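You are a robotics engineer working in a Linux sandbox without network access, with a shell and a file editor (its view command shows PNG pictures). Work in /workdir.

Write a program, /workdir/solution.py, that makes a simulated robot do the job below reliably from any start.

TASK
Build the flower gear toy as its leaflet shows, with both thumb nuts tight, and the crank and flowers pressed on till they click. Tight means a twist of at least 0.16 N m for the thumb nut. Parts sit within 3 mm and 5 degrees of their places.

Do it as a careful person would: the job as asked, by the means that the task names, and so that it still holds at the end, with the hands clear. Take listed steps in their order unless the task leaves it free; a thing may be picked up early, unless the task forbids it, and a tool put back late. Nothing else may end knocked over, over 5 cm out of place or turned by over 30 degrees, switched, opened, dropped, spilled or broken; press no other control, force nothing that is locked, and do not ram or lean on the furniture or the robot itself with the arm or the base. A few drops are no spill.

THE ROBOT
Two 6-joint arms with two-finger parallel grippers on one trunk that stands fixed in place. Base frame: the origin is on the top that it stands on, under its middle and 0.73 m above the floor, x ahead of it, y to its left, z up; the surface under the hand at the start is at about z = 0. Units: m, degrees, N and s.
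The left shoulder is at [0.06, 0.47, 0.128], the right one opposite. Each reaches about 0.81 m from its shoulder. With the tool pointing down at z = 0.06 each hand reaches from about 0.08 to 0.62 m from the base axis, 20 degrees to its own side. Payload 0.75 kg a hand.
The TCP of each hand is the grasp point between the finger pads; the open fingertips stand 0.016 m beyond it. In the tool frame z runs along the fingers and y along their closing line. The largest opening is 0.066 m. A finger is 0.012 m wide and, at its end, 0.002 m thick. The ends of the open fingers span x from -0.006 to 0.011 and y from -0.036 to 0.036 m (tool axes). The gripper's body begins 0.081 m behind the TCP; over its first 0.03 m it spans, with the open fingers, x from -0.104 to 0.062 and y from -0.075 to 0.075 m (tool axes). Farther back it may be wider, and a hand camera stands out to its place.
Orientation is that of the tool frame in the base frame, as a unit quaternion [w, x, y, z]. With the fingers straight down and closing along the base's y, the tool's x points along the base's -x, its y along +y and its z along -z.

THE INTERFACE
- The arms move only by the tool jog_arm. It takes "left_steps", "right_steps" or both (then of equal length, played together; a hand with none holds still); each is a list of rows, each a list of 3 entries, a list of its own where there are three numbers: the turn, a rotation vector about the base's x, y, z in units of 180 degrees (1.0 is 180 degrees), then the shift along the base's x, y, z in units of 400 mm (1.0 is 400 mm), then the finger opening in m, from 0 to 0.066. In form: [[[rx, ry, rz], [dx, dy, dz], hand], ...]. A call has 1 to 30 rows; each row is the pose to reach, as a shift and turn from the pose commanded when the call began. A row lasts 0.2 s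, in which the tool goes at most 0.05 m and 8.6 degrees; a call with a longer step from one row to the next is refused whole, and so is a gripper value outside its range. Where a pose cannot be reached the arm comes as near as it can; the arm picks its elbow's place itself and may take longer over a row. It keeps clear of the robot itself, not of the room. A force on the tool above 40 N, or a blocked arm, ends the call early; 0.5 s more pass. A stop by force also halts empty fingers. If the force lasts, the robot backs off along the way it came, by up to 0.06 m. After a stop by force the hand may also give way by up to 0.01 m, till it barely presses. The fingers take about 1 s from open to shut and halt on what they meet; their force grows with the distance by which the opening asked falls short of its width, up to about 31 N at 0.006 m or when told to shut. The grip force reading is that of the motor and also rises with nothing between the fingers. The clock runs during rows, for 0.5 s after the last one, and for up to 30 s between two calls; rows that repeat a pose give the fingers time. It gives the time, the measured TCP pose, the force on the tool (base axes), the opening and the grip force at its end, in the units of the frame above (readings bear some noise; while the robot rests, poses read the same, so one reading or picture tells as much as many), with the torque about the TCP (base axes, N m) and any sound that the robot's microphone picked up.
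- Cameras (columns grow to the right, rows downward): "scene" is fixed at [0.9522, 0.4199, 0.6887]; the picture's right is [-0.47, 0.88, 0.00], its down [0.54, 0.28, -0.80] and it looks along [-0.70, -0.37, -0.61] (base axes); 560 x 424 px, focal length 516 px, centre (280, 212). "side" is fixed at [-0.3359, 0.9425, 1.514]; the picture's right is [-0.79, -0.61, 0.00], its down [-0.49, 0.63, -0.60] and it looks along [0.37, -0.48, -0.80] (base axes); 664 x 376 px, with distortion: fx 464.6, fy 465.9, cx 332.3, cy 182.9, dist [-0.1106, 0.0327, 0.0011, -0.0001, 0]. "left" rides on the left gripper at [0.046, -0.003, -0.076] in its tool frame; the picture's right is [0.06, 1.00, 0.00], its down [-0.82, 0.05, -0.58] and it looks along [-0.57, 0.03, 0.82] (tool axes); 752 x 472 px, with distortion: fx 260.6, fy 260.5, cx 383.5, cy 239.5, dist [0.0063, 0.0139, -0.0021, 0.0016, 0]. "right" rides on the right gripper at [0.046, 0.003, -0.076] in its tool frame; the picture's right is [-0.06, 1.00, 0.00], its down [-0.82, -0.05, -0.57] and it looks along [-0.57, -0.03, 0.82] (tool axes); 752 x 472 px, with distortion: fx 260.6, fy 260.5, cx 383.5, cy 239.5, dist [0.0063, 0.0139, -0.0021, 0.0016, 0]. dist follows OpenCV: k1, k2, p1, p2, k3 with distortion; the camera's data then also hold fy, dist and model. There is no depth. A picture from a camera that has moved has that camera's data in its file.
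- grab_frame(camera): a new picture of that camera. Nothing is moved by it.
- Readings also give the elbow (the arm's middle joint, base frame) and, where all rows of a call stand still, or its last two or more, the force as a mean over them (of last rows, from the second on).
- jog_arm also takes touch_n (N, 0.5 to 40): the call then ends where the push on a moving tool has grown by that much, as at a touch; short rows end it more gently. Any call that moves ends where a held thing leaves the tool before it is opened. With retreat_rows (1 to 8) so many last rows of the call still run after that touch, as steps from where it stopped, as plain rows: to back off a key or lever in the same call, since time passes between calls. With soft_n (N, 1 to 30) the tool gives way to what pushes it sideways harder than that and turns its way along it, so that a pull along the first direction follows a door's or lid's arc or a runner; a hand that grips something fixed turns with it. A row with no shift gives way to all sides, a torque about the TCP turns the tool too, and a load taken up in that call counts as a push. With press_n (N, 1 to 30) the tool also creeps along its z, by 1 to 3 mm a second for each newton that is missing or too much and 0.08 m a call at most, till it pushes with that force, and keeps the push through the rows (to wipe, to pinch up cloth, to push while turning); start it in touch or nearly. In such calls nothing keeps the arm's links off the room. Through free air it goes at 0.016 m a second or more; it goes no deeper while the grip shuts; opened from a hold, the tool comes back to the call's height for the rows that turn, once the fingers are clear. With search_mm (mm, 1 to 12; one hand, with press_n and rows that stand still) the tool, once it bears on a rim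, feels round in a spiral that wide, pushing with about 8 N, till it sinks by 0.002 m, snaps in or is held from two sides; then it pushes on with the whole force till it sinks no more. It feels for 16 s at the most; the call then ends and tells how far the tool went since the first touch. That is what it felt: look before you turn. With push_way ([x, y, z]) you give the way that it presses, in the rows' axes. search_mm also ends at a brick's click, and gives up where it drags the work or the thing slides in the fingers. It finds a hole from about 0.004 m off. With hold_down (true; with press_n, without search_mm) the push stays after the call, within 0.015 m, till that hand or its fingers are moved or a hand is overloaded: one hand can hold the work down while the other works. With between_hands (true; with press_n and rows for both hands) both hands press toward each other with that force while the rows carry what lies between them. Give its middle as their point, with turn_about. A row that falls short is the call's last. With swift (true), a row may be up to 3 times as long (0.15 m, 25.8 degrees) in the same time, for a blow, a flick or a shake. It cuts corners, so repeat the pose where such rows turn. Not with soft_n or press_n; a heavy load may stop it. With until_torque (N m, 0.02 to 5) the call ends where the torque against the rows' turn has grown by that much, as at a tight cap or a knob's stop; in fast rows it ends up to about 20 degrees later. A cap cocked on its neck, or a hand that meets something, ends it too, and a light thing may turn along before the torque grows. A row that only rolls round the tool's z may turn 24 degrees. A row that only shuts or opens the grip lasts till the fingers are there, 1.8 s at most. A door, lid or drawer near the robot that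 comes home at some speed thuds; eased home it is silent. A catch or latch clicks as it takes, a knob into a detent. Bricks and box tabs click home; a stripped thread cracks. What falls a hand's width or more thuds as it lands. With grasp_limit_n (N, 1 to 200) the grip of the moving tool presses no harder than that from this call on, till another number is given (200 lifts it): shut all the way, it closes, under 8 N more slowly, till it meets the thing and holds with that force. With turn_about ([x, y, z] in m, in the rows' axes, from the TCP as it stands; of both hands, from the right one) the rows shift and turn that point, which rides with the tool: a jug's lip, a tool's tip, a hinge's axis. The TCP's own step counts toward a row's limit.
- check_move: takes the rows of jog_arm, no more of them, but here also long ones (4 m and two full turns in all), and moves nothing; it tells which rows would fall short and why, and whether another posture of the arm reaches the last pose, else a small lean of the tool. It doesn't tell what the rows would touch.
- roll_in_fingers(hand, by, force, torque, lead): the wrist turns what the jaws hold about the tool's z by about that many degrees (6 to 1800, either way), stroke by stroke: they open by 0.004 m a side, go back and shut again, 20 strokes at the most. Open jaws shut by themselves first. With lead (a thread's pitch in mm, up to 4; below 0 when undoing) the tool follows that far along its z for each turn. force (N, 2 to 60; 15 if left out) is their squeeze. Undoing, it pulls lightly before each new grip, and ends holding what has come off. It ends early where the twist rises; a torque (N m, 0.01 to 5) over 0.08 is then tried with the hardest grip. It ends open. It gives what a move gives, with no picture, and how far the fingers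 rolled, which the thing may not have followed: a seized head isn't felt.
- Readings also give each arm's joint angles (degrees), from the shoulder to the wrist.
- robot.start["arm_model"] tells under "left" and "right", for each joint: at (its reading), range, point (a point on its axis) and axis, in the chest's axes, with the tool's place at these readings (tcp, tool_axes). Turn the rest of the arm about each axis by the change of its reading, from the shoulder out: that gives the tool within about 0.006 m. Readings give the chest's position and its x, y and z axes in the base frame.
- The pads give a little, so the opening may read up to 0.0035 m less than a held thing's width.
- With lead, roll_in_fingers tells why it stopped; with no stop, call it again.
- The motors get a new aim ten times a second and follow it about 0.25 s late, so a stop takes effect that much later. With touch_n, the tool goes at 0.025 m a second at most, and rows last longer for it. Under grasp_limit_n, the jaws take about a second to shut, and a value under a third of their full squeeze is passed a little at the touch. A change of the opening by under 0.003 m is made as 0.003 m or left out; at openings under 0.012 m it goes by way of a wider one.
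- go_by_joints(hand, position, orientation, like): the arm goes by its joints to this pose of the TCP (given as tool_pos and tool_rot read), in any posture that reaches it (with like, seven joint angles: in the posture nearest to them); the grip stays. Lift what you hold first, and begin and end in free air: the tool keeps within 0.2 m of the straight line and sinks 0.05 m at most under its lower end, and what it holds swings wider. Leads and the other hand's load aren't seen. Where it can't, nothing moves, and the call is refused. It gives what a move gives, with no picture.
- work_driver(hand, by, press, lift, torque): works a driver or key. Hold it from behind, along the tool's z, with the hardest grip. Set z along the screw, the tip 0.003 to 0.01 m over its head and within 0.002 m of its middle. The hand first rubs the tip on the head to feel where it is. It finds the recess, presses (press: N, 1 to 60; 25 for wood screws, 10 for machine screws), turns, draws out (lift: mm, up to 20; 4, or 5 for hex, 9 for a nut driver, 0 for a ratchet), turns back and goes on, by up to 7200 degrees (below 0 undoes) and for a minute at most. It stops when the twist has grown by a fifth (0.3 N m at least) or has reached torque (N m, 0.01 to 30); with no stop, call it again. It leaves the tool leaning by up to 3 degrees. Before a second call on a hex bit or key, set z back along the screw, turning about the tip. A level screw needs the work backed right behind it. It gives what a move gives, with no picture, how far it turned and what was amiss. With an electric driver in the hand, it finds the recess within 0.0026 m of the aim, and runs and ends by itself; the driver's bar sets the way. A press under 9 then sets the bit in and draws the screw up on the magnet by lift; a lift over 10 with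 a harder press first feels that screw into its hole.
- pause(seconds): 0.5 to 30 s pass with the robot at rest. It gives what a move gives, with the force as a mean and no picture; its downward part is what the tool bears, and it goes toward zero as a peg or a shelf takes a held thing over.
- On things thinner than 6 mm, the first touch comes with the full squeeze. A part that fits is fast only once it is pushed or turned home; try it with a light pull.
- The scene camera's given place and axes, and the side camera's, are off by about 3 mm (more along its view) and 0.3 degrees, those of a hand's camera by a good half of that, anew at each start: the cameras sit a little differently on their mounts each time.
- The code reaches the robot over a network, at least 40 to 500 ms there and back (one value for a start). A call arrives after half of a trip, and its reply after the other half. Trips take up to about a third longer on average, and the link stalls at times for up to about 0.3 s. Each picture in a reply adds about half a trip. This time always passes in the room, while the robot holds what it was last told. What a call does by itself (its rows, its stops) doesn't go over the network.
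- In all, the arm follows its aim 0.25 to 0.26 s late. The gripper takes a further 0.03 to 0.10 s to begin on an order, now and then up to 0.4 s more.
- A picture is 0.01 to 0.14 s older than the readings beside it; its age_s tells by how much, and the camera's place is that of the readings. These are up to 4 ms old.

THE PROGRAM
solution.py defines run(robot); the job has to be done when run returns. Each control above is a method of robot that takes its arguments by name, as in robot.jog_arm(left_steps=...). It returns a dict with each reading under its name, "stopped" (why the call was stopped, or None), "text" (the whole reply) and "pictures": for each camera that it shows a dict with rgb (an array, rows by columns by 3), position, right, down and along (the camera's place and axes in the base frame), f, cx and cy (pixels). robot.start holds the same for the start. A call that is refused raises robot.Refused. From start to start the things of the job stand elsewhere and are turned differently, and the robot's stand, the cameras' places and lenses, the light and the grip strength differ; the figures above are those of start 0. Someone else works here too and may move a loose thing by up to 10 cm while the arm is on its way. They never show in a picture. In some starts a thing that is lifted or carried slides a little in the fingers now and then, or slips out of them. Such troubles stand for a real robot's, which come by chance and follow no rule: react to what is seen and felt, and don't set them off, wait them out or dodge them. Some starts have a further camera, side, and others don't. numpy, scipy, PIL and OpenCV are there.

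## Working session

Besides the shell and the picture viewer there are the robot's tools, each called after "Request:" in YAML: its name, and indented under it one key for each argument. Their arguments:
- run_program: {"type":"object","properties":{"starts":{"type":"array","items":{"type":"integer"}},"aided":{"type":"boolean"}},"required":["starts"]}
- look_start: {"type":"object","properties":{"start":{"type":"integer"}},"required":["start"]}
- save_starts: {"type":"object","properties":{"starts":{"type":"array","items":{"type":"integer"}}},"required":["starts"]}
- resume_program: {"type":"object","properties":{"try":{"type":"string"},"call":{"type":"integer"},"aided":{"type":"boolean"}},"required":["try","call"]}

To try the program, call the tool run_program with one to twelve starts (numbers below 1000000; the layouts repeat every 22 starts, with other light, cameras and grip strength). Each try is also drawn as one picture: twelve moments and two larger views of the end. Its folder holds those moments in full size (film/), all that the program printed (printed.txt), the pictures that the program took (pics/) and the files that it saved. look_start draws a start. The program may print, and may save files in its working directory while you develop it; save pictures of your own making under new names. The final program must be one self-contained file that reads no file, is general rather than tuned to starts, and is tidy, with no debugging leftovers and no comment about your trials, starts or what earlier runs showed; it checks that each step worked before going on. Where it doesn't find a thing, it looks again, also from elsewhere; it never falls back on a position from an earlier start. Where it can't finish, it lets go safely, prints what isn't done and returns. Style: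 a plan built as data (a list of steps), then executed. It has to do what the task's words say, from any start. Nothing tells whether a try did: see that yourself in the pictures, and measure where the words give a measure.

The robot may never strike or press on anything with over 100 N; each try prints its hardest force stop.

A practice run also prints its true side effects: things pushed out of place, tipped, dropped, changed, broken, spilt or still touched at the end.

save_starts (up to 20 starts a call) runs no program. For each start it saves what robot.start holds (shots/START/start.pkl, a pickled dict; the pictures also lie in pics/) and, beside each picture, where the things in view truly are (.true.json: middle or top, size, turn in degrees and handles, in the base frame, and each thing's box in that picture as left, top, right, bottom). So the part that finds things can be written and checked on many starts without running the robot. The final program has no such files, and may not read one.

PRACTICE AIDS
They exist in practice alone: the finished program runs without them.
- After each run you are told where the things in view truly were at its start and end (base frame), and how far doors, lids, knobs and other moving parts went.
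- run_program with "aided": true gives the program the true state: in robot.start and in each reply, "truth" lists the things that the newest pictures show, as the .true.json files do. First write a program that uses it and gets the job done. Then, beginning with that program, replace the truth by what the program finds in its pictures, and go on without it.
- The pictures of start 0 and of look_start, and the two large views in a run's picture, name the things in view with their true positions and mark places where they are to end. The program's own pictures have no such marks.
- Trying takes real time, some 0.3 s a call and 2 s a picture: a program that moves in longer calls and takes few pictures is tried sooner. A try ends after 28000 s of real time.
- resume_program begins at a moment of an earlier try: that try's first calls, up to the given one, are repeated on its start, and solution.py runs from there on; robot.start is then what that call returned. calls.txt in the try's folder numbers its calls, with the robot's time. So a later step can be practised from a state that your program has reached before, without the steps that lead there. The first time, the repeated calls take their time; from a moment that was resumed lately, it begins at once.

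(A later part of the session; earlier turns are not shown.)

```bash
cd /workdir && cat src/d_sight.py src/e_survey.py src/f_arm.py
```

```text
from c_things import *


# ---------------------------------------------------------------- pictures

def reported_pose(picture):
    axes = np.column_stack([picture["right"], picture["down"], picture["along"]])
    return pose(np.array(picture["position"]) * 1000, Rotation.from_matrix(axes).as_matrix())


class View:
    """A hand camera's picture, freed of distortion, with the camera's pose."""

    def __init__(self, hand, picture, joints, width):
        self.hand, self.joints, self.width = hand, joints, width
        self.focal = np.array([picture["f"], picture.get("fy", picture["f"])])
        self.centre = np.array([picture["cx"], picture["cy"]])
        lens = np.array([[self.focal[0], 0, self.centre[0]], [0, self.focal[1], self.centre[1]], [0, 0, 1]])
        self.size = np.array(picture["rgb"].shape[1::-1])
        maps = cv2.initUndistortRectifyMap(lens, np.array(picture.get("dist", [0.0] * 5)), None, lens,
                                           tuple(self.size), cv2.CV_32FC1)
        self.rgb = cv2.GaussianBlur(cv2.remap(picture["rgb"], *maps, cv2.INTER_CUBIC), (0, 0), 0.6)
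        inside = cv2.remap(np.ones(self.rgb.shape[:2], np.uint8), *maps, cv2.INTER_NEAREST)
        self.blind = 1 - cv2.erode(inside, np.ones((5, 5)), borderValue=0)
        self.pose, self.masks = reported_pose(picture), {}

    @property
    def eye(self):
        return self.pose[:3, 3]

    def ahead(self, points):
        return (points - self.eye) @ self.pose[:3, :3]

    def pixels(self, points):
        local = self.ahead(points)
        return local[..., :2] / np.maximum(local[..., 2:], 1.0) * self.focal + self.centre

    def rays(self, pixels):
        flat = (np.asarray(pixels, float) - self.centre) / self.focal
        return unit(np.concatenate([flat, np.ones_like(flat[..., :1])], -1) @ self.pose[:3, :3].T)

    def on_level(self, pixels, z):
        rays = self.rays(pixels)
        return self.eye + rays * ((z - self.eye[2]) / np.minimum(rays[..., 2:], -1e-3))

    def shows(self, points, blind=None):
        at = self.pixels(np.atleast_2d(points))[None]
        return sampled(self.blind if blind is None else blind, at, cv2.INTER_NEAREST, 1)[0] == 0

    def paint(self, mask, corners, value=1, origin=(0, 0)):
        """Fills the outline of a convex body, given by its corners."""
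        corners = corners[self.ahead(corners)[:, 2] > 8]
        if len(corners) > 2:
            at = np.round(np.clip(self.pixels(corners) - origin, -5000, 5000) * 16).astype(np.int32)
            cv2.fillConvexPoly(mask, cv2.convexHull(at), value, shift=4)


def sampled(image, pixels, method=cv2.INTER_LINEAR, outside=0):
    pixels = np.clip(pixels, -1e4, 1e4).astype(np.float32)
    return cv2.remap(image, pixels[..., 0], pixels[..., 1], method, borderValue=outside)


class Edges:
    """Model edge points matched to the steps that a picture shows across them.

    A one-channel image has to fall outward; in a colour image any step counts."""

    def __init__(self, view, image, points, ways, reach, least=4.0, blind=None):
        blind = view.blind if blind is None else blind
        self.view = view
        self.open = view.shows(points, blind) if len(points) else np.zeros(0, bool)
        self.found = self.open.copy()
        self.pixels, self.normals = np.zeros((2, len(points), 2))
        self.offsets, self.strength = np.zeros((2, len(points)))
        if not self.open.any():
            return
        at = view.pixels(points[self.open])
        tangents = unit(view.pixels(points[self.open] + 0.01 * ways[self.open]) - at)
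        normals = np.c_[-tangents[:, 1], tangents[:, 0]]
        steps = np.arange(-np.ceil(reach) - 1, np.ceil(reach) + 1.1, 0.5)
        lines = at[:, None] + steps[:, None] * normals[:, None]
        profile = np.mean([sampled(image, lines + side * tangents[:, None]) for side in (-0.8, 0, 0.8)], 0, np.float32)
        fall = profile[:, :-2] - profile[:, 2:]
        fall = np.linalg.norm(fall, axis=2) if fall.ndim == 3 else fall
        fall[sampled(blind, lines[:, 1:-1], cv2.INTER_NEAREST, 1) > 0] = np.nan
        before, here, after = fall[:, :-2], fall[:, 1:-1], fall[:, 2:]
        peaks = (here >= before) & (here >= after) & (here > least)
        best = np.argmax(np.where(peaks, here * np.exp(-0.5 * (steps[2:-2] / reach) ** 2), 0), 1)
        rows = np.arange(len(at))
        before, here, after = (np.nan_to_num(a[rows, best]) for a in (before, here, after))
        offsets = steps[best + 2] + 0.25 * (before - after) / np.minimum(before - 2 * here + after, -1e-6)
        self.found[self.open] = peaks[rows, best]
        self.offsets[self.open], self.strength[self.open] = offsets, here
        self.pixels[self.open], self.normals[self.open] = at + offsets[:, None] * normals, normals

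    def share(self, within=1.0):
        return float((self.found & (np.abs(self.offsets) < within)).sum() / max(self.open.sum(), 1))

    def misfit(self, points):
        """For the matched points: the gaps to the picture's edges, and how a shift of each closes them."""
        points, normals = points[self.found], self.normals[self.found] * self.view.focal
        local = self.view.ahead(points)
        gaps = ((self.pixels[self.found] - self.view.pixels(points)) * self.normals[self.found]).sum(1)
        slope = np.c_[normals, -(normals * local[:, :2]).sum(1) / local[:, 2]] / local[:, 2:]
        return gaps, slope @ self.view.pose[:3, :3].T, points


def twist_slope(slope, points, about):
    return np.c_[slope, np.cross(points - about, slope)]


def robust_weights(gaps, scale):
    return 1 / (1 + (gaps / scale) ** 2) ** 2 / scale ** 2


def shrinking(reach, last=2.0):
    reaches = [last, last]
    while reaches[0] < reach:
        reaches.insert(0, reaches[0] * 1.7)
    return reaches
from d_sight import *


# ---------------------------------------------------------------- where the hands and the fixtures truly are

class Fixture:
    """A flat thing on the table whose edges tell a camera where it is."""

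    def __init__(self, size, foot, top, colour, holes=()):
        self.size, self.top, self.colour = size, top, np.float32(colour)
        outlines = [(oblong(*size), 4.0, 1)] + [(hole, 1.5, -1) for hole in holes]
        parts = [(lifted(at, top), lifted(way, 0) * sense, np.full(len(at), (top - foot) * (sense > 0)))
                 for outline, step, sense in outlines for at, way, _ in [along_outline(outline, step)]]
        self.points, self.ways, self.drops = (np.concatenate(column) for column in zip(*parts))

    def edges(self, view, frame):
        """Edge points with their directions and numbers. A side face in view shows at its top or at its foot."""
        points, ways = placed(frame, self.points), self.ways @ frame[:3, :3].T
        feet = points - self.drops[:, None] * Z
        faced = (self.drops > 0) & ((np.cross(ways, Z) * (view.eye - points)).sum(1) > 0)
        along = unit(view.pixels(points + 0.1 * ways) - view.pixels(points))
        apart = np.abs((along[:, ::-1] * [-1, 1] * (view.pixels(feet) - view.pixels(points))).sum(1))
        tops, both = np.flatnonzero(~faced | (apart > 4) | (apart < 0.5)), np.flatnonzero(faced & (apart > 4))
        numbers = np.r_[tops, both]
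        return np.r_[self.points[tops], self.points[both] - self.drops[both, None] * Z], self.ways[numbers], numbers


WARM, PALE = (1, 0, -0.7), (0, 0.3, 0.7)
FIXTURES = {
    "base": Fixture(BASE_SIZE, 0, BASE_TOP, WARM, [SLOT] + [circle(3.1, (u, AXLE_LINE)) for u in HOLES.values()]),
    "gear board": Fixture(BOARD_SIZE, 0, BOARD_TOP, WARM),
    "flower board": Fixture(BOARD_SIZE, 0, BOARD_TOP, WARM),
    "strip": Fixture(STRIP_SIZE, REST_TOP, REST_TOP + STRIP_THICK, PALE, STRIP_HOLES),
}
OFFSET, FLEX, STAND, LOCAL, MOUNT = slice(0, 6), slice(6, 12), slice(12, 15), slice(15, 21), slice(21, 27)
ARM_SPREAD = np.r_[[2.5 * DEG] * 6, [0.15 * DEG] * 6, [1.5] * 3, [0.3] * 3, [0.07 * DEG] * 3, [2.0] * 3, [0.2 * DEG] * 3]


class Survey:
    """One Kalman filter for each arm's errors, its camera's seat, and the fixtures' places."""

    def __init__(self):
        self.slots, self.known = {}, set()
        spreads = []
        for name in list(SIDE) + list(FIXTURES):
            spread = ARM_SPREAD if name in SIDE else [30.0, 30.0, 0.2]
            self.slots[name] = np.arange(len(spread)) + len(spreads)
            spreads += list(spread)
        self.state, self.cover = np.zeros(len(spreads)), np.diag(np.square(spreads))
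        self.last_seen_from = {hand: 0 * Z for hand in SIDE}

    def frame(self, name):
        return flat_pose(*self.state[self.slots[name]])

    def doubt(self, name, shift, yaw):
        slot = self.slots[name]
        self.cover[slot, slot] += np.square([shift, shift, yaw])

    def put(self, name, x, y, yaw):
        slot = self.slots[name]
        self.state[slot] = x, y, yaw
        self.cover[slot, :] = self.cover[:, slot] = 0
        self.doubt(name, 20.0, 0.1)
        self.known.add(name)

    def offsets(self, hand):
        return self.state[self.slots[hand]][OFFSET]

    def _bend(self, hand, joints):
        errors = self.state[self.slots[hand]]
        return errors[OFFSET] + errors[FLEX] * (gravity_load(*forward(hand, joints)) - USUAL_LOAD)

    def _local(self, hand):
        return nudged(np.eye(4), self.state[self.slots[hand]][LOCAL])

    def mount(self, hand):
        return nudged(CAMERA_SEAT[hand], self.state[self.slots[hand]][MOUNT])

    def tool(self, hand, joints):
        """The tool's true pose at these readings."""
        tool = forward(hand, joints + self._bend(hand, joints))[0]
        return shifted(tool, self.state[self.slots[hand]][STAND]) @ self._local(hand)

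    def joints_for(self, hand, tool):
        """The readings at which the tool truly has this pose; NaN out of reach."""
        true = backward(hand, shifted(tool @ inverse(self._local(hand)), -self.state[self.slots[hand]][STAND]))
        return true if np.isnan(true).any() else true - self._bend(hand, true - self.offsets(hand))

    def _camera_slope(self, view):
        """How the camera shifts and turns with each entry of the state."""
        tool = self.tool(view.hand, view.joints)
        view.pose = tool @ self.mount(view.hand)
        _, points, lines = forward(view.hand, view.joints + self._bend(view.hand, view.joints))
        joints = jacobian(view.eye, points, lines)
        own = np.kron(np.eye(2), tool[:3, :3])
        local = own.copy()
        local[:3, 3:] = -cross_matrix(view.eye - tool[:3, 3]) @ tool[:3, :3]
        slope = np.zeros((6, len(self.state)))
        load = gravity_load(*forward(view.hand, view.joints)) - USUAL_LOAD
        slope[:, self.slots[view.hand]] = np.c_[joints, joints * load, np.eye(6)[:, :3], local, own]
        return slope

    def _fixture_slope(self, name, slope, points, view, camera):
        rows = -twist_slope(slope, points, view.eye) @ camera
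        rows[:, self.slots[name]] += twist_slope(slope, points, self.frame(name)[:3, 3])[:, [0, 1, 5]]
        return rows

    def advance(self, view, strain=1.0):
        """The local error fades with the way gone since the last picture."""
        tool = forward(view.hand, view.joints)[0]
        marker = tool[:3, 3] + 100 * tool[:3, 0]
        keep = 0.9 * np.exp(-length(marker - self.last_seen_from[view.hand]) / 80)
        self.last_seen_from[view.hand] = marker
        slot = self.slots[view.hand][LOCAL]
        self.state[slot] *= keep
        self.cover[slot, :] *= keep
        self.cover[:, slot] *= keep
        self.cover[slot, slot] += ARM_SPREAD[LOCAL] ** 2 * (strain ** 2 - keep ** 2)
        view.pose = self.tool(view.hand, view.joints) @ self.mount(view.hand)

    def hide_fingers(self, view):
        fingers, tool = np.zeros_like(view.blind), view.pose @ inverse(self.mount(view.hand))
        for hull in finger_hulls(view.width):
            view.paint(fingers, placed(tool, hull))
        fingers[int(0.8 * len(fingers)):] = 1
        view.blind |= cv2.dilate(fingers, np.ones((5, 5)))

    def seat_camera(self, view):
        """Fits the fingers' edges, which tells how the camera sits on the hand. Gives the share that fits."""
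        points, ways = finger_edges(view.width)
        image, slot = -16 * np.sqrt(np.maximum(view.rgb.max(2), 1, dtype=np.float32)), self.slots[view.hand][MOUNT]
        before, prior = self.state.copy(), np.linalg.inv(self.cover)
        for reach in shrinking(25):
            view.pose = self.mount(view.hand)
            edges = Edges(view, image, points, ways, reach)
            for _ in range(3):
                gaps, slope, at = edges.misfit(points)
                rows = np.zeros((len(gaps), len(before)))
                rows[:, slot] = -twist_slope(slope, at, view.eye)
                weighted = rows.T * robust_weights(gaps, reach / 2.5)
                information = prior + weighted @ rows
                self.state += np.linalg.solve(information, weighted @ gaps + prior @ (before - self.state))
                view.pose = self.mount(view.hand)
        if edges.share() > 0.6:
            self.cover = np.linalg.inv(information)
        else:
            self.state = before
        return edges.share()

    def _match(self, view, name, reach, blind):
        frame, fixture = self.frame(name), FIXTURES[name]
        points, ways, numbers = fixture.edges(view, frame)
        edges = Edges(view, view.rgb @ fixture.colour, placed(frame, points), ways @ frame[:3, :3].T, reach, blind=blind)
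        return edges, points, numbers

    def _reach(self, view, name, blind):
        """How far from the model its edges may lie in the picture; None if too little of it is in view."""
        edges, points, _ = self._match(view, name, 2, blind)
        if edges.open.sum() < 20:
            return None
        edges.found = edges.open
        _, slope, points = edges.misfit(placed(self.frame(name), points))
        rows = self._fixture_slope(name, slope, points, view, self._camera_slope(view))
        return float(np.clip(3 * np.sqrt(np.percentile(((rows @ self.cover) * rows).sum(1), 75)), 3, 30))

    def _share(self, view, name, blind):
        edges, _, numbers = self._match(view, name, 2, blind)
        return len(set(numbers[edges.found & (np.abs(edges.offsets) < 1)])) / max(len(set(numbers[edges.open])), 1)

    def locate(self, view, names, blind=None):
        """Fits the fixtures' edges in a picture. Tells for each one in view whether it did fit."""
        reaches = {name: reach for name in names for reach in [self._reach(view, name, blind)] if reach}
        if not reaches:
            return {}
        before, prior = self.state.copy(), np.linalg.inv(self.cover)
        for reach in shrinking(max(reaches.values())):
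            matches = {name: self._match(view, name, reach, blind) for name in reaches}
            for _ in range(3):
                camera = self._camera_slope(view)
                information, pull = prior.copy(), prior @ (before - self.state)
                for name, (edges, points, _) in matches.items():
                    gaps, slope, points = edges.misfit(placed(self.frame(name), points))
                    rows = self._fixture_slope(name, slope, points, view, camera)
                    weighted = rows.T * robust_weights(gaps, reach / 2.5) * np.minimum(edges.strength[edges.found] / 12, 1)
                    information += weighted @ rows
                    pull += weighted @ gaps
                self.state += np.linalg.solve(information, pull)
            self._camera_slope(view)
        shares = {name: self._share(view, name, blind) for name in reaches}
        view.surprise, view.shares = float((self.state - before) @ prior @ (self.state - before)), shares  #dbg
        worst = min(shares, key=shares.get)
        if shares[worst] > 0.5:
            self.cover = np.linalg.inv(information)
            return dict.fromkeys(shares, True)
        self.state = before
        self._camera_slope(view)
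        return {worst: False, **self.locate(view, set(reaches) - {worst}, blind)}

    def search(self, view, name, near, span=(70, 70), yaws=np.arange(-104, -75, 2) * DEG):
        """Finds a fixture's oblong in a picture by its colour, and takes that as its place."""
        fixture, cell, rim = FIXTURES[name], 2.0, 8.0
        image, seen = view.rgb @ fixture.colour, (view.blind == 0).astype(np.float32)
        inner = tuple(int(side / cell) | 1 for side in fixture.size)
        bands = [tuple(side + int(grow * rim / cell) for side in inner) for grow in (-2, 0, 2)]
        extent = [np.arange(-half, half + 1, cell) for half in np.array(fixture.size) / 2 + max(span) + rim]
        grid = np.stack([*np.meshgrid(*extent), np.full((len(extent[1]), len(extent[0])), fixture.top)], -1)
        best = (-np.inf, None)
        for yaw in yaws:
            points = placed(flat_pose(*near, yaw), grid)
            at = view.pixels(points)
            weight = sampled(seen, at)
            sums = [cv2.boxFilter(np.dstack([sampled(image, at) * weight, weight]), -1, band, normalize=False,
                                  borderType=cv2.BORDER_CONSTANT) for band in bands]
            inside, outside = sums[1] - sums[0], sums[2] - sums[1]
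            score = inside[..., 0] / (inside[..., 1] + 50) - outside[..., 0] / (outside[..., 1] + 1)
            score[(np.abs(points[..., :2] - near) > span).any(-1)] = -np.inf
            index = np.unravel_index(np.argmax(score), score.shape)
            best = max(best, (score[index], (*points[index][:2], yaw)), key=lambda entry: entry[0])
        self.put(name, *best[1])
from e_survey import *


# ---------------------------------------------------------------- moving an arm

SAG = np.array([0, -0.15, -0.09, 0, -0.8, 0]) * DEG
STICK, STICK_BY_LOAD = np.array([[0.1, 0.17, 0.42, 0.15, 0.2, 0.2], [0, 0.08, 0, 0, 0, 0]]) * DEG
OPEN = 66.0


def read_pose(reply, hand):
    w, x, y, z = reply[hand + "_tool_rot"]
    return pose(np.array(reply[hand + "_tool_pos"]) * 1000, Rotation.from_quat([x, y, z, w]).as_matrix())


def read_joints(reply, hand):
    """The joint angles, sharpened by the tool's reading."""
    joints = np.delete(reply[hand + "_joint angles"], 2) * DEG
    tool, points, lines = forward(hand, joints)
    trust = 1 / np.r_[[0.08] * 3, [0.04 * DEG] * 3, [0.035 * DEG] * 6]
    rows = np.r_[jacobian(tool[:3, 3], points, lines), np.eye(6)] * trust[:, None]
    return joints + np.linalg.lstsq(rows, np.r_[twist_between(tool, read_pose(reply, hand)), np.zeros(6)] * trust,
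                                    rcond=None)[0]


def sag(hand, joints):
    return SAG * gravity_load(*forward(hand, joints))


def sticking(hand, joints):
    return STICK + STICK_BY_LOAD * np.abs(gravity_load(*forward(hand, joints)))


class Arm:
    """One arm. It keeps track of its aim, which leads the soft joints by their sag and their sticking."""

    def __init__(self, robot, hand, survey):
        self.robot, self.hand, self.survey = robot, hand, survey
        self.grip = OPEN
        self.take(robot.start)
        self.aim = self.joints.copy()
        self.seats = []

    def take(self, reply):
        self.reply = reply
        self.joints = read_joints(reply, self.hand)
        self.width = reply[self.hand + "_width"] * 1000

    @property
    def tool(self):
        return self.survey.tool(self.hand, self.joints)

    def joints_for(self, tool):
        return self.survey.joints_for(self.hand, tool)

    def send(self, aims, grip=None, **options):
        """Plays aims (joint angles), one a row. Gives why it was stopped, or None."""
        self.grip = self.grip if grip is None else float(np.clip(grip, 0, OPEN))
        aims = [row for last, aim in zip([self.aim] + aims, aims) for row in joint_path(self.hand, last, aim, 48.0, 8.3)]
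        for first in range(0, len(aims), 30):
            start, part = forward(self.hand, self.aim)[0], aims[first:first + 30]
            twists = [twist_between(start, forward(self.hand, aim)[0]) for aim in part]
            rows = [[list(twist[3:] / np.pi), list(twist[:3] / 400), self.grip / 1000] for twist in twists]
            self.take(self.robot.jog_arm(**{self.hand + "_steps": rows}, **options))
            self.aim = part[-1]
            if self.reply["stopped"]:
                self.aim = self.joints + sag(self.hand, self.joints)
                return self.reply["stopped"]
        return None

    def reset_aim(self):
        """Sets the aim outright, where a call has left it unknown."""
        self.aim = self.joints + sag(self.hand, self.joints)
        aim = forward(self.hand, self.aim)[0]
        x, y, z, w = Rotation.from_matrix(aim[:3, :3]).as_quat()
        self.take(self.robot.go_by_joints(hand=self.hand, position=list(aim[:3, 3] / 1000), orientation=[w, x, y, z],
                                          like=list(np.insert(self.aim, 2, 0) / DEG)))

    def follow(self, path, grip=None, rest=1, **options):
        """Leads the joints along a path of readings."""
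        last, aims = self.joints, []
        lead = self.aim - last - sag(self.hand, last)
        for joints in path:
            most = sticking(self.hand, joints)
            lead, last = np.clip(lead + 3 * (joints - last), -most, most), joints
            aims.append(joints + sag(self.hand, joints) + lead)
        return self.send(aims + aims[-1:] * rest, grip, **options)

    def look(self):
        picture = self.robot.grab_frame(camera=self.hand)["pictures"][self.hand]
        camera, seat = reported_pose(picture), CAMERA_SEAT[self.hand]
        self.seats.append(twist_between(seat, inverse(read_pose(self.reply, self.hand)) @ camera))
        self.joints = backward(self.hand, camera @ inverse(nudged(seat, np.mean(self.seats, 0))))
        return View(self.hand, picture, self.joints, self.width)


def joint_path(hand, start, end, stride=40.0, swing=7.0):
    """Steps straight through the joints' space, none too long for a row."""
    count = 1
    while True:
        path = [start + (end - start) * k / count for k in range(count + 1)]
        tools = [forward(hand, joints)[0] for joints in path]
        twists = np.array([twist_between(a, b) for a, b in zip(tools, tools[1:])])
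        over = max(np.linalg.norm(twists[:, :3], axis=1).max() / stride, np.linalg.norm(twists[:, 3:], axis=1).max() / (swing * DEG))
        if over <= 1:
            return path[1:]
        count = max(count + 1, int(count * over))
```

```bash
cd /workdir && cat dev/build.py dev/tail.py; cat src/a_geom.py src/b_kin.py src/c_things.py
```

```text
"""python3 dev/build.py [final | resume RUN STEP] [stop=N]"""
import sys,glob,re
args=sys.argv[1:]; final='final' in args
imports=[]; body=[]
for f in sorted(glob.glob('/workdir/src/[a-z]_*.py')):
    lines=[]
    for l in open(f).read().split('\n'):
        if re.match(r'from [a-z]_\w+ import \*',l): continue
        if re.match(r'(import|from) ',l): imports.append(l); continue
        if final and l.rstrip().endswith('#dbg'): continue
        lines.append(l)
    body.append('\n'.join(lines).strip('\n'))
imports=list(dict.fromkeys(imports))
std=[i for i in imports if re.search(r'collections|itertools|functools|dataclasses',i)]; rest=sorted((i for i in imports if i not in std),key=lambda i:(i.startswith('from'),i))
head=open('/workdir/src/head.txt').read() if glob.glob('/workdir/src/head.txt') else ''
text=head+'\n'.join(std)+'\n\n'+'\n'.join(rest)+'\n\n'+'\n\n\n'.join(body)+'\n'
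if not final:
    opts=dict(a.split('=') for a in args if '=' in a)
    text+='\nOPTS=%r\n'%opts+open('/workdir/dev/tail.py').read()
open('/workdir/solution.py','w').write(text); compile(text,'solution.py','exec'); print(len(text.split('\n')),'lines')
import os,pickle,time,traceback,sys,resource
np.set_printoptions(precision=2,suppress=True,linewidth=200)
def log(*a): print(*a,file=LOG,flush=True)
def show(t): return t*[1,1,1,1/DEG,1/DEG,1/DEG]
def describe(T): return 'tilt%d yaw%d'%(angle_between(T[:3,2],-Z)/DEG,np.arctan2(-T[0,1],T[1,1])/DEG)
class Rec:
    def __init__(s,r): s.r=r; s.start=r.start; s.Refused=r.Refused; s.n=0; s.last={k:v for k,v in r.start.items() if k!='pictures'}; s.log=[]; os.makedirs('snaps',exist_ok=True); s.calls=0; s.tag=''
    def grab_frame(s,camera):
        r=s.r.grab_frame(camera=camera); s.calls+=1
        d=dict(r['pictures'][camera]); d.update(cam=camera,read=s.last,truth=r.get('truth'),tag=s.tag); d['rgb']=cv2.imencode('.jpg',d['rgb'][...,::-1],[1,97,cv2.IMWRITE_JPEG_SAMPLING_FACTOR,cv2.IMWRITE_JPEG_SAMPLING_FACTOR_444])[1]
        pickle.dump(d,open(f'snaps/{s.n:03d}_{camera}.pkl','wb')); s.n+=1
        return r
    def __getattr__(s,name):
        f=getattr(s.r,name)
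        def g(**kw):
            r=f(**kw); s.calls+=1
            s.last={k:v for k,v in r.items() if k not in('pictures','truth')}
            s.log.append((s.calls,name,kw,s.last))
            extra=[l for l in r['text'].split('\n') if not l.startswith(('t:','left_','right_','chest','left joints','right joints'))]
            if extra: log('   >>',s.calls,name,' | '.join(extra)[:300])
            return r
        return g
def state_of(crew):
    b=crew.bench
    return dict(survey=b.survey.__dict__,parts={n:{k:v for k,v in p.__dict__.items() if k not in('survey','kind')} for n,p in b.parts.items()},whites=b.whites,others={k:v[1] for k,v in b.others.items()},
        hands={h:dict(aim=a.aim,grip=a.grip,seats=a.seats,joints=a.joints) for h,a in crew.hands.items()},calls=crew.robot.calls)
def restore(crew,d):
    b=crew.bench; b.survey.__dict__.update(d['survey']); b.whites=d['whites']
    for n,p in d['parts'].items(): b.parts[n].__dict__.update(p)
    for k,F in d['others'].items(): b.others[k]=({'robot':ROBOT_FEET,'rest':REST,'leaflet':LEAFLET}[k],F)
    for h,a in d['hands'].items(): crew.hands[h].__dict__.update(a)
    crew.robot.calls=d['calls']
def run(robot):
    global LOG
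    LOG=open('log.txt','w'); robot=Rec(robot); crew=Crew(robot); first=0; t0=time.time()
    if 'resume' in OPTS:
        r,k=OPTS['resume'].split(':'); first=int(k); restore(crew,pickle.load(open(f'/workdir/runs/{r}/state{first:02d}.pkl','rb')))
    try:
        for k,(name,*args) in enumerate(PLAN):
            if k<first or k in eval(OPTS.get('skip','()')): continue
            pickle.dump(state_of(crew),open(f'state{k:02d}.pkl','wb'))
            if k>=int(OPTS.get('stop',99)): break
            log('STEP',k,name,args,'call',robot.calls,'t',robot.last['t'],'real %.0f cpu %.0f'%(time.time()-t0,time.process_time()))
            (crew.do if hasattr(crew,'do') else lambda n,*a:getattr(crew,n)(*a))(name,*args)
        pickle.dump(state_of(crew),open(f'state{len(PLAN):02d}.pkl','wb'))
        log('END call',robot.calls,'real %.0f cpu %.0f'%(time.time()-t0,time.process_time()),'MB',resource.getrusage(0).ru_maxrss//1000)
    except Exception as e:
        log(traceback.format_exc()); print('FAILED at step',k,name,args,repr(e))
    pickle.dump(robot.log,open('log.pkl','wb'))
from collections import namedtuple

import cv2
import numpy as np
from scipy.spatial.transform import Rotation

DEG = np.pi / 180
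X, Y, Z = np.eye(3)


# ---------------------------------------------------------------- geometry

def unit(v):
    return v / np.maximum(np.linalg.norm(v, axis=-1, keepdims=True), 1e-12)


def length(v):
    return float(np.linalg.norm(v))


def angle_between(a, b):
    return float(np.arccos(np.clip(unit(a) @ unit(b), -1, 1)))


def wrapped(angle, period=2 * np.pi):
    return (angle + period / 2) % period - period / 2


def heading(angle):
    return np.array([np.cos(angle), np.sin(angle), 0.0])


def turn(vector):
    return cv2.Rodrigues(np.asarray(vector, float))[0]


def turn_vector(matrix):
    return Rotation.from_matrix(matrix).as_rotvec()


def turn_onto(a, b):
    """The smallest turn that takes direction a onto direction b."""
    axis = np.cross(a, b)
    if length(axis) < 1e-9:
        axis = np.cross(a, X if abs(a[0]) < 0.9 else Y)
    return turn(unit(axis) * angle_between(a, b))


def pose(place=(0, 0, 0), axes=np.eye(3)):
    result = np.eye(4)
    result[:3, :3], result[:3, 3] = axes, place
    return result


def flat_pose(x, y, yaw, z=0.0):
    return pose((x, y, z), turn(Z * yaw))


def inverse(frame):
    return pose(-frame[:3, 3] @ frame[:3, :3], frame[:3, :3].T)


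def placed(frame, points):
    return np.asarray(points, float) @ frame[:3, :3].T + frame[:3, 3]


def shifted(frame, shift):
    return pose(frame[:3, 3] + shift, frame[:3, :3])


def nudged(frame, twist):
    """The frame after a shift and a turn about its own origin, both in outer axes."""
    return pose(frame[:3, 3] + twist[:3], turn(twist[3:]) @ frame[:3, :3])


def twist_between(start, end):
    return np.r_[end[:3, 3] - start[:3, 3], turn_vector(end[:3, :3] @ start[:3, :3].T)]


def cross_matrix(v):
    return np.array([[0, -v[2], v[1]], [v[2], 0, -v[0]], [-v[1], v[0], 0]])


def yaw_of(frame):
    return float(np.arctan2(frame[1, 0], frame[0, 0]))


def circle(radius, centre=(0, 0), corners=32, start=0.0):
    angles = start + np.arange(corners) * 2 * np.pi / corners
    return np.c_[np.cos(angles), np.sin(angles)] * radius + centre


def oblong(long, wide, centre=(0, 0)):
    return np.array([[-1, -1], [1, -1], [1, 1], [-1, 1]]) * [long / 2, wide / 2] + centre


def lifted(outline, z):
    return np.c_[outline, np.full(len(outline), float(z))]


def along_outline(outline, step):
    """Evenly spaced points of a closed outline, their directions and their sides' numbers."""
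    sides = np.roll(outline, -1, 0) - outline
    ends = np.cumsum(np.linalg.norm(sides, axis=1))
    count = max(int(ends[-1] / step), 10)
    at = (np.arange(count) + 0.5) * ends[-1] / count
    side = np.searchsorted(ends, at)
    ways = unit(sides)[side]
    return outline[side] + sides[side] - ways * (ends[side] - at)[:, None], ways, side


Prism = namedtuple("Prism", "outline bottom top tapers white", defaults=((1.0, 1.0), False))


class Shape:
    """A solid of convex prisms along z, with the rims of its holes (outline, z, facing)."""

    def __init__(self, prisms, rims=(), step=1.0):
        self.corners, self.white = [], [prism.white for prism in prisms]
        planes, self.first, points, ways, faces = [], [], [], [], []
        for outline, bottom, top, tapers, _ in prisms:
            first, sides, centre = len(planes), len(outline), outline.mean(0)
            low, high = (lifted(centre + (outline - centre) * taper, z) for taper, z in zip(tapers, (bottom, top)))
            self.corners.append(np.r_[low, high])
            self.first.append(first)
            outward = unit(np.cross(np.roll(low, -1, 0) - low, high - low))
            planes += list(np.c_[outward, (outward * low).sum(1)]) + [[0, 0, -1, -bottom], [0, 0, 1, top]]
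            for ring, cap, sense in ((low, sides, -1), (high, sides + 1, 1)):
                at, way, side = along_outline(ring[:, :2], step)
                points.append(lifted(at, ring[0, 2]))
                ways.append(lifted(way, 0) * sense)
                faces.append(np.c_[np.full(len(side), cap), side] + first)
            count = max(int((top - bottom) / step), 1)
            for share in (np.arange(count) + 0.5) / count:
                points.append(low + share * (high - low))
                ways.append(unit(high - low))
                faces.append(np.c_[np.roll(np.arange(sides), 1), np.arange(sides)] + first)
        self.planes, self.points = np.array(planes, float), np.concatenate(self.corners)
        self.low, self.high = self.points.min(0), self.points.max(0)
        self.middle = (self.low + self.high) / 2
        self.radius = np.linalg.norm(self.points - self.middle, axis=1).max()
        points, ways, faces = map(np.concatenate, (points, ways, faces))
        beside = self.planes[faces[:, 1], :3] + self.planes[faces[:, 0], :3] * np.where(ways[:, 2:] == 0, -1, 1)
        bare = self.depths(points + 0.02 * beside) < 0
        self.edge_points, self.edge_ways, self.edge_faces = points[bare], ways[bare], faces[bare]
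        self.rims = [(lifted(at, z), lifted(way, 0) * -facing, facing)
                     for outline, z, facing in rims for at, way, _ in [along_outline(outline, step)]]

    def depths(self, points):
        """How deep each point lies in the solid; below zero outside it."""
        heights = points @ self.planes[:, :3].T - self.planes[:, 3]
        return -np.maximum.reduceat(heights, self.first, axis=1).min(1)

    def first_hit(self, eye, points):
        """Where the rays from the eye enter the solid: 1 at the point, infinity for a miss."""
        slope = (points - eye) @ self.planes[:, :3].T
        slope[np.abs(slope) < 1e-9] = 1e-9
        at = (self.planes[:, 3] - self.planes[:, :3] @ eye) / slope
        enter = np.maximum.reduceat(np.where(slope < 0, at, -np.inf), self.first, axis=1)
        leave = np.minimum.reduceat(np.where(slope > 0, at, np.inf), self.first, axis=1)
        return np.where((enter < leave) & (leave > 0), enter, np.inf).min(1)

    def edges(self, eye):
        """The edge points seen from the eye, their directions, and which of them bound the silhouette."""
        facing = (self.planes[:, :3] @ eye > self.planes[:, 3])[self.edge_faces]
        upright = self.edge_ways[:, 2] != 0
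        keep = np.where(upright, facing[:, 0] != facing[:, 1], facing.any(1))
        points = [self.edge_points[keep]]
        ways = [(self.edge_ways * np.where(facing[:, 0], 1, -1)[:, None])[keep]]
        for at, way, side in self.rims:
            if (eye[2] - at[0, 2]) * side > 0:
                points.append(at)
                ways.append(way)
        points, ways = np.concatenate(points), np.concatenate(ways)
        distance = np.linalg.norm(points - eye, axis=1)
        hit = self.first_hit(eye, points + 0.05 * unit(np.cross(points - eye, ways)))
        seen = hit > 1 - 0.6 / distance
        return points[seen], ways[seen], np.isinf(hit[seen])
from a_geom import *


# ---------------------------------------------------------------- the arms' build

SIDE = {"left": 1, "right": -1}
SHOULDER = np.array([60.0, 470.0, 128.0])
UPPER_ARM, FOREARM, HAND = np.array([60.0, 0.0, 300.0]), 300.0, 199.7
JOINT_RANGE = np.array([[-170, -98, 12, -165, 14, -168], [170, 67, 165, 165, 121, 168]]) * DEG
USUAL_LOAD = np.array([0.0, 7.0, 4.0, 0.0, 0.0, 0.0])


def shoulder_of(hand):
    return SHOULDER * [1, SIDE[hand], 1]


def forward(hand, joints):
    """The tool's pose at these joint angles, with a point on each joint's axis and the axes."""
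    roll = -SIDE[hand] * Z
    place, axes, points, lines = shoulder_of(hand), np.eye(3), [], []
    links = ((roll, 0 * Z), (Y, UPPER_ARM), (Y, FOREARM * Z), (roll, 0 * Z), (Y, 0 * Z), (roll, HAND * Z))
    for angle, (line, link) in zip(joints, links):
        points.append(place)
        lines.append(axes @ line)
        axes = axes @ turn(line * angle)
        place = place + axes @ link
    return pose(place, axes), np.array(points), np.array(lines)


def jacobian(place, points, lines):
    return np.r_[np.cross(lines, place - points).T, lines.T]


def backward(hand, tool):
    """The joint angles for one or many poses of the tool (elbow up, wrist unflipped); NaN out of reach."""
    wrist = tool[..., :3, 3] - HAND * tool[..., :3, 2] - shoulder_of(hand)
    upper, span = length(UPPER_ARM), np.linalg.norm(wrist, axis=-1)
    span = np.where((span > 150) & (span < upper + FOREARM - 1), span, np.nan)
    kink = np.arctan2(UPPER_ARM[0], UPPER_ARM[2])
    bend = np.arccos((span ** 2 - upper ** 2 - FOREARM ** 2) / (2 * upper * FOREARM))
    lean = np.arccos(wrist[..., 2] / span) - np.arctan2(FOREARM * np.sin(bend), upper + FOREARM * np.cos(bend))
    outward = unit(wrist * [1, 1, 0])
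    cos, sin = np.cos(lean + bend)[..., None], np.sin(lean + bend)[..., None]
    rest = np.stack([cos * outward - sin * Z, outward[..., [1, 0, 2]] * [-1, 1, 0], sin * outward + cos * Z], -2) @ tool[..., :3, :3]
    sense = -SIDE[hand]
    return np.stack([sense * np.arctan2(wrist[..., 1], wrist[..., 0]), lean - kink, bend + kink,
                     sense * np.arctan2(rest[..., 1, 2], rest[..., 0, 2]), np.arccos(np.clip(rest[..., 2, 2], -1, 1)),
                     sense * np.arctan2(rest[..., 2, 1], -rest[..., 2, 0])], -1)


def margins(joints):
    """How far each joint is from the nearer end of its range."""
    return np.minimum(joints - JOINT_RANGE[0], JOINT_RANGE[1] - joints)


def in_range(joints):
    return bool((margins(joints) > 0).all())


def gravity_load(tool, points, lines):
    """The torque of the arm's weight on each joint, in N m."""
    masses = ((0.6 * points[2] + 0.4 * points[1], 0.8, 1), (0.5 * (points[2] + points[4]), 0.8, 2),
              (0.55 * points[4] + 0.45 * tool[:3, 3], 1.0, 5))
    return sum(0.0098 * mass * (np.cross(centre - points, -Z) * lines).sum(1) * (np.arange(6) <= last)
               for centre, mass, last in masses)


def hanging(yaw, pitch=0.0):
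    """Tool axes with the fingers down and the camera looking along yaw; pitch leans the fingers that way."""
    return turn(Z * yaw) @ turn(-Y * pitch) @ np.diag([-1.0, 1.0, -1.0])


# Sections of a finger in the tool's axes: z, x from and to, y from and to (beyond half the opening).
FINGER = np.array([[15.0, -1.6, 8.4, 0.0, 0.9], [-30.0, -18.0, 18.0, 4.5, 21.0], [-50.0, -25.5, 29.5, 6.0, 27.0],
                   [-72.0, -25.5, 29.5, 6.0, 27.0]])
FINGER_EDGES = np.array([[[8.35, 0.85, 15.0], [15.25, 16.53, -20.0]], [[-14.35, 3.51, -20.0], [-1.59, -0.06, 15.0]],
                         [[-0.5, 0.0, 14.9], [6.5, 0.0, 14.9]]])
CAMERA_SEAT = {"left": pose((46.2, -2.5, -77.3), turn(np.array([-28.05, -26.4, 83.62]) * DEG)),
               "right": pose((46.5, 3.0, -77.3), turn(np.array([-26.81, -28.51, 90.25]) * DEG))}


def on_fingers(points, width):
    """Points of one finger, for both fingers at this opening."""
    return [(points + Y * width / 2) * [1, side, 1] for side in (1, -1)]


def finger_hulls(width):
    rings = [np.array([[x, y, z] for x in (x0, x1) for y in (y0, y1)]) for z, x0, x1, y0, y1 in FINGER]
    return [hull for low, high in zip(rings, rings[1:]) for hull in on_fingers(np.r_[low, high], width)]


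def finger_edges(width):
    shares = np.linspace(0.05, 0.95, 14)[:, None]
    points = np.concatenate([start + shares * (end - start) for start, end in FINGER_EDGES])
    ways = np.repeat(unit(FINGER_EDGES[:, 1] - FINGER_EDGES[:, 0]), len(shares), 0)
    return np.concatenate(on_fingers(points, width)), np.r_[-ways, ways * [1, -1, 1]]


def skin(start, end, spacing):
    """Points over the faces of a tapering box between two sections (z, x from, x to, y from, y to)."""
    start, end = np.array(start, float), np.array(end, float)
    rings = [start + share * (end - start) for share in np.linspace(0, 1, int(abs(end[0] - start[0]) / spacing) + 2)]
    return np.concatenate([lifted(np.r_[outline, along_outline(outline, spacing)[0]], z) for z, x0, x1, y0, y1 in rings
                           for outline in [oblong(x1 - x0, y1 - y0, ((x0 + x1) / 2, (y0 + y1) / 2))]])


FINGER_SKIN = np.concatenate([skin(a, b, spacing) for a, b, spacing in zip(FINGER, FINGER[1:], (3.5, 7, 11))])
BODY_SKIN = np.concatenate([skin((near, *box), (far, *box), 16) for near, far, box in (
    (-70, -105, (-30, 34, -81, 81)), (-67, -115, (34, 65, -27, 27)), (-87, -153, (-109, -30, -35, 35)),
    (-105, -235, (-42, 42, -46, 46)))])


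def hand_points(width):
    return np.concatenate(on_fingers(FINGER_SKIN, width) + [BODY_SKIN])
from b_kin import *


# ---------------------------------------------------------------- the things' sizes (mm)

BASE_SIZE, BASE_TOP, AXLE_LINE = (320.0, 116.0), 24.0, 12.0
HOLES = {"green": -94.2, "red": -42.6, "yellow": 6.0, "blue": 51.6, "pink": 94.2}
POSTS = {"left": -140.0, "right": 140.0}
SLOT = oblong(60.6, 4.8, (0, -44))
BOARD_SIZE, BOARD_TOP = (240.0, 220.0), 17.0
STRIP_SIZE, STRIP_THICK, REST_TOP = (310.0, 30.0), 7.0, 14.0
STRIP_HOLES = [circle(7.75, (u, 0)) for u in HOLES.values()] + [circle(4.5, (u, 0)) for u in POSTS.values()]
TEETH = {"green": 14, "red": 20, "yellow": 12, "blue": 18, "pink": 10}
AXLE_LENGTH, AXLE_STORE = 34.0, [(u, -85.0, 5.0) for u in (-80.0, -40.0, 0.0, 40.0, 80.0)]
PEGS, SIGN_STORE = [(-75, 0), (0, 0), (-75, 75), (0, 75), (70, 75)], (60.0, -75.0, 5.0)
POST_TOP, STUD_TOP = 37.0, 54.5
LEAFLET_SIZE, LEAFLET_LEAN = (420.0, 297.0), 26 * DEG


def round_bar(radius, bottom, top, centre=(0, 0), corners=32, start=0.0, **more):
    return Prism(circle(radius, centre, corners, start), bottom, top, **more)


def block(long, wide, bottom, top, centre=(0, 0)):
    return Prism(oblong(long, wide, centre), bottom, top)


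def gear_shape(teeth):
    pitch = 1.5 * teeth
    flank = np.array([[pitch - 4.2, 1.8], [pitch - 0.2, 2.0], [pitch + 2.5, 0.85]])
    tooth = np.r_[flank * [1, -1], flank[::-1]]
    return Shape([round_bar(pitch - 3.75, 0, 10), round_bar(7, 10, 23.2), round_bar(7, 23.2, 25.6, tapers=(1, 0.66)),
                  round_bar(3.2, 25.6, 33), round_bar(3.2, 33, 34, tapers=(1, 0.76))]
                 + [Prism(tooth @ turn(Z * k * 2 * np.pi / teeth)[:2, :2].T, 0, 10) for k in range(teeth)],
                 [(circle(3.2), 0, -1)])


def bulk(*prisms):
    """A plain stand-in for a thing, to keep clear of."""
    return Shape(prisms, step=20)


# A hold: the point between the pads, the width there, the closing lines' angles, how far the fingertips pass the point.
Hold = namedtuple("Hold", "centre width lines reach")
# A kind of part: it looks the same after a turn of 1 / folds about its z. It lies still when tilted about its x by
# one of its rests, and it rights itself when let go at a tilt up to steady (None: it cannot stand).
Kind = namedtuple("Kind", "shape bulk folds holds rests steady", defaults=((), None))


def gear_kind(teeth):
    tips = 1.5 * teeth + 2.5
    return Kind(gear_shape(teeth), bulk(round_bar(tips, 0, 10, corners=16), round_bar(7, 10, 25, corners=12), round_bar(3.2, 25, 34, corners=8)),
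                teeth, [Hold((0, 0, 17.5), 14.0, (0, np.pi / teeth), 5.0), Hold((0, 0, 5), 2 * tips, (0,), 3.5)],
                (np.pi / 2 + np.arctan2(tips - 3.5, 23.5),), 38 * DEG)


GEARS = {colour: gear_kind(teeth) for colour, teeth in TEETH.items()}
FLOWER = Kind(Shape([round_bar(7.4, 0, 9.5), round_bar(9, 9.5, 18.7, corners=6), round_bar(6.4, 18.7, 22, tapers=(1, 0.78), white=True)]
                    + [round_bar(6, 9.5, 18.7, centre, 20) for centre in circle(10.7, corners=6)], [(circle(3.4), 0, -1)]),
              bulk(round_bar(7.4, 0, 9.5, corners=12), round_bar(17.6, 9.5, 18.7, corners=6), round_bar(6, 18.7, 22, corners=8)), 6,
              [Hold((0, 0, 14.1), 30.5, (30 * DEG,), 5.0), Hold((0, 0, 14.1), 33.4, (0,), 5.0), Hold((0, 0, 3), 14.8, (0, 30 * DEG), 2.0)],
              (90 * DEG,), 0.0)
CRANK_PRISMS = [round_bar(7.5, 0, 9), round_bar(9.5, 9, 18), block(21.1, 9.6, 11, 18, (10.55, 0)),
                round_bar(5.5, 18, 36, (16.4, 0), white=True)]
CRANK = Kind(Shape(CRANK_PRISMS, [(circle(3.4), 0, -1)]), bulk(*CRANK_PRISMS), 1,
             [Hold((16.4, 0, 28), 11.0, np.arange(12) * 30 * DEG, 4.0), Hold((0, 0, 13.5), 19.0, (90 * DEG, -90 * DEG), 4.0)],
             (90 * DEG, -90 * DEG))
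NUT_PRISMS = [round_bar(7, 0, 3), round_bar(14, 3, 13, corners=12, start=15 * DEG)]
NUT = Kind(Shape(NUT_PRISMS, [(circle(4), 0, -1), (circle(4), 13, 1)]), bulk(*NUT_PRISMS), 12,
           [Hold((0, 0, 8), 27.0, (0,), 4.0), Hold((0, 0, 6), 27.0, (0,), 2.0)], (90 * DEG,), 0.0)
AXLE = Kind(Shape([round_bar(3, 0, 0.6, tapers=(0.8, 1)), round_bar(3, 0.6, 33.4), round_bar(3, 33.4, 34, tapers=(1, 0.8))], step=0.7),
            bulk(round_bar(3, 0, 34, corners=8)), 24, [Hold((0, 0, 24), 6.0, (0,), 5.0)])
SIGN = Kind(Shape([block(60, 4, 0, 42)]), bulk(block(60, 4, 0, 42)), 1, [Hold((0, 0, 32), 4.0, (90 * DEG, -90 * DEG), 6.0)])
STRIP = Kind(Shape([block(*STRIP_SIZE, 0, STRIP_THICK)], [(hole, STRIP_THICK, 1) for hole in STRIP_HOLES], step=2),
             bulk(block(*STRIP_SIZE, 0, STRIP_THICK)), 1, [Hold((0, 0, 4), 30.0, (90 * DEG, -90 * DEG), 4.0)])

SCENERY = {
    "base": bulk(block(*BASE_SIZE, 0, BASE_TOP), *[round_bar(radius, BASE_TOP, top, (u, AXLE_LINE), 12) for u in POSTS.values()
                                                   for radius, top in ((8, POST_TOP), (4, STUD_TOP))]),
    "gear board": bulk(block(*BOARD_SIZE, 0, BOARD_TOP)),
    "flower board": bulk(block(*BOARD_SIZE, 0, BOARD_TOP), *[round_bar(2.8, BOARD_TOP, 24, peg, 8) for peg in PEGS]),
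    "strip": bulk(block(*STRIP_SIZE, REST_TOP, REST_TOP + STRIP_THICK)),
}
REST = bulk(block(248, 50, 0, 3), *[block(12, 50, 3, REST_TOP, (u, 0)) for u in (-118, 118)])
LEAFLET = bulk(block(LEAFLET_SIZE[0] + 6, 40, -20, LEAFLET_SIZE[1], (0, 17)))
ROBOT_FEET = bulk(round_bar(48, 0, 90, corners=12), round_bar(25, 90, 900, corners=8),
                  *[round_bar(105, 0, 150, shoulder_of(hand)[:2], 12) for hand in SIDE])
```

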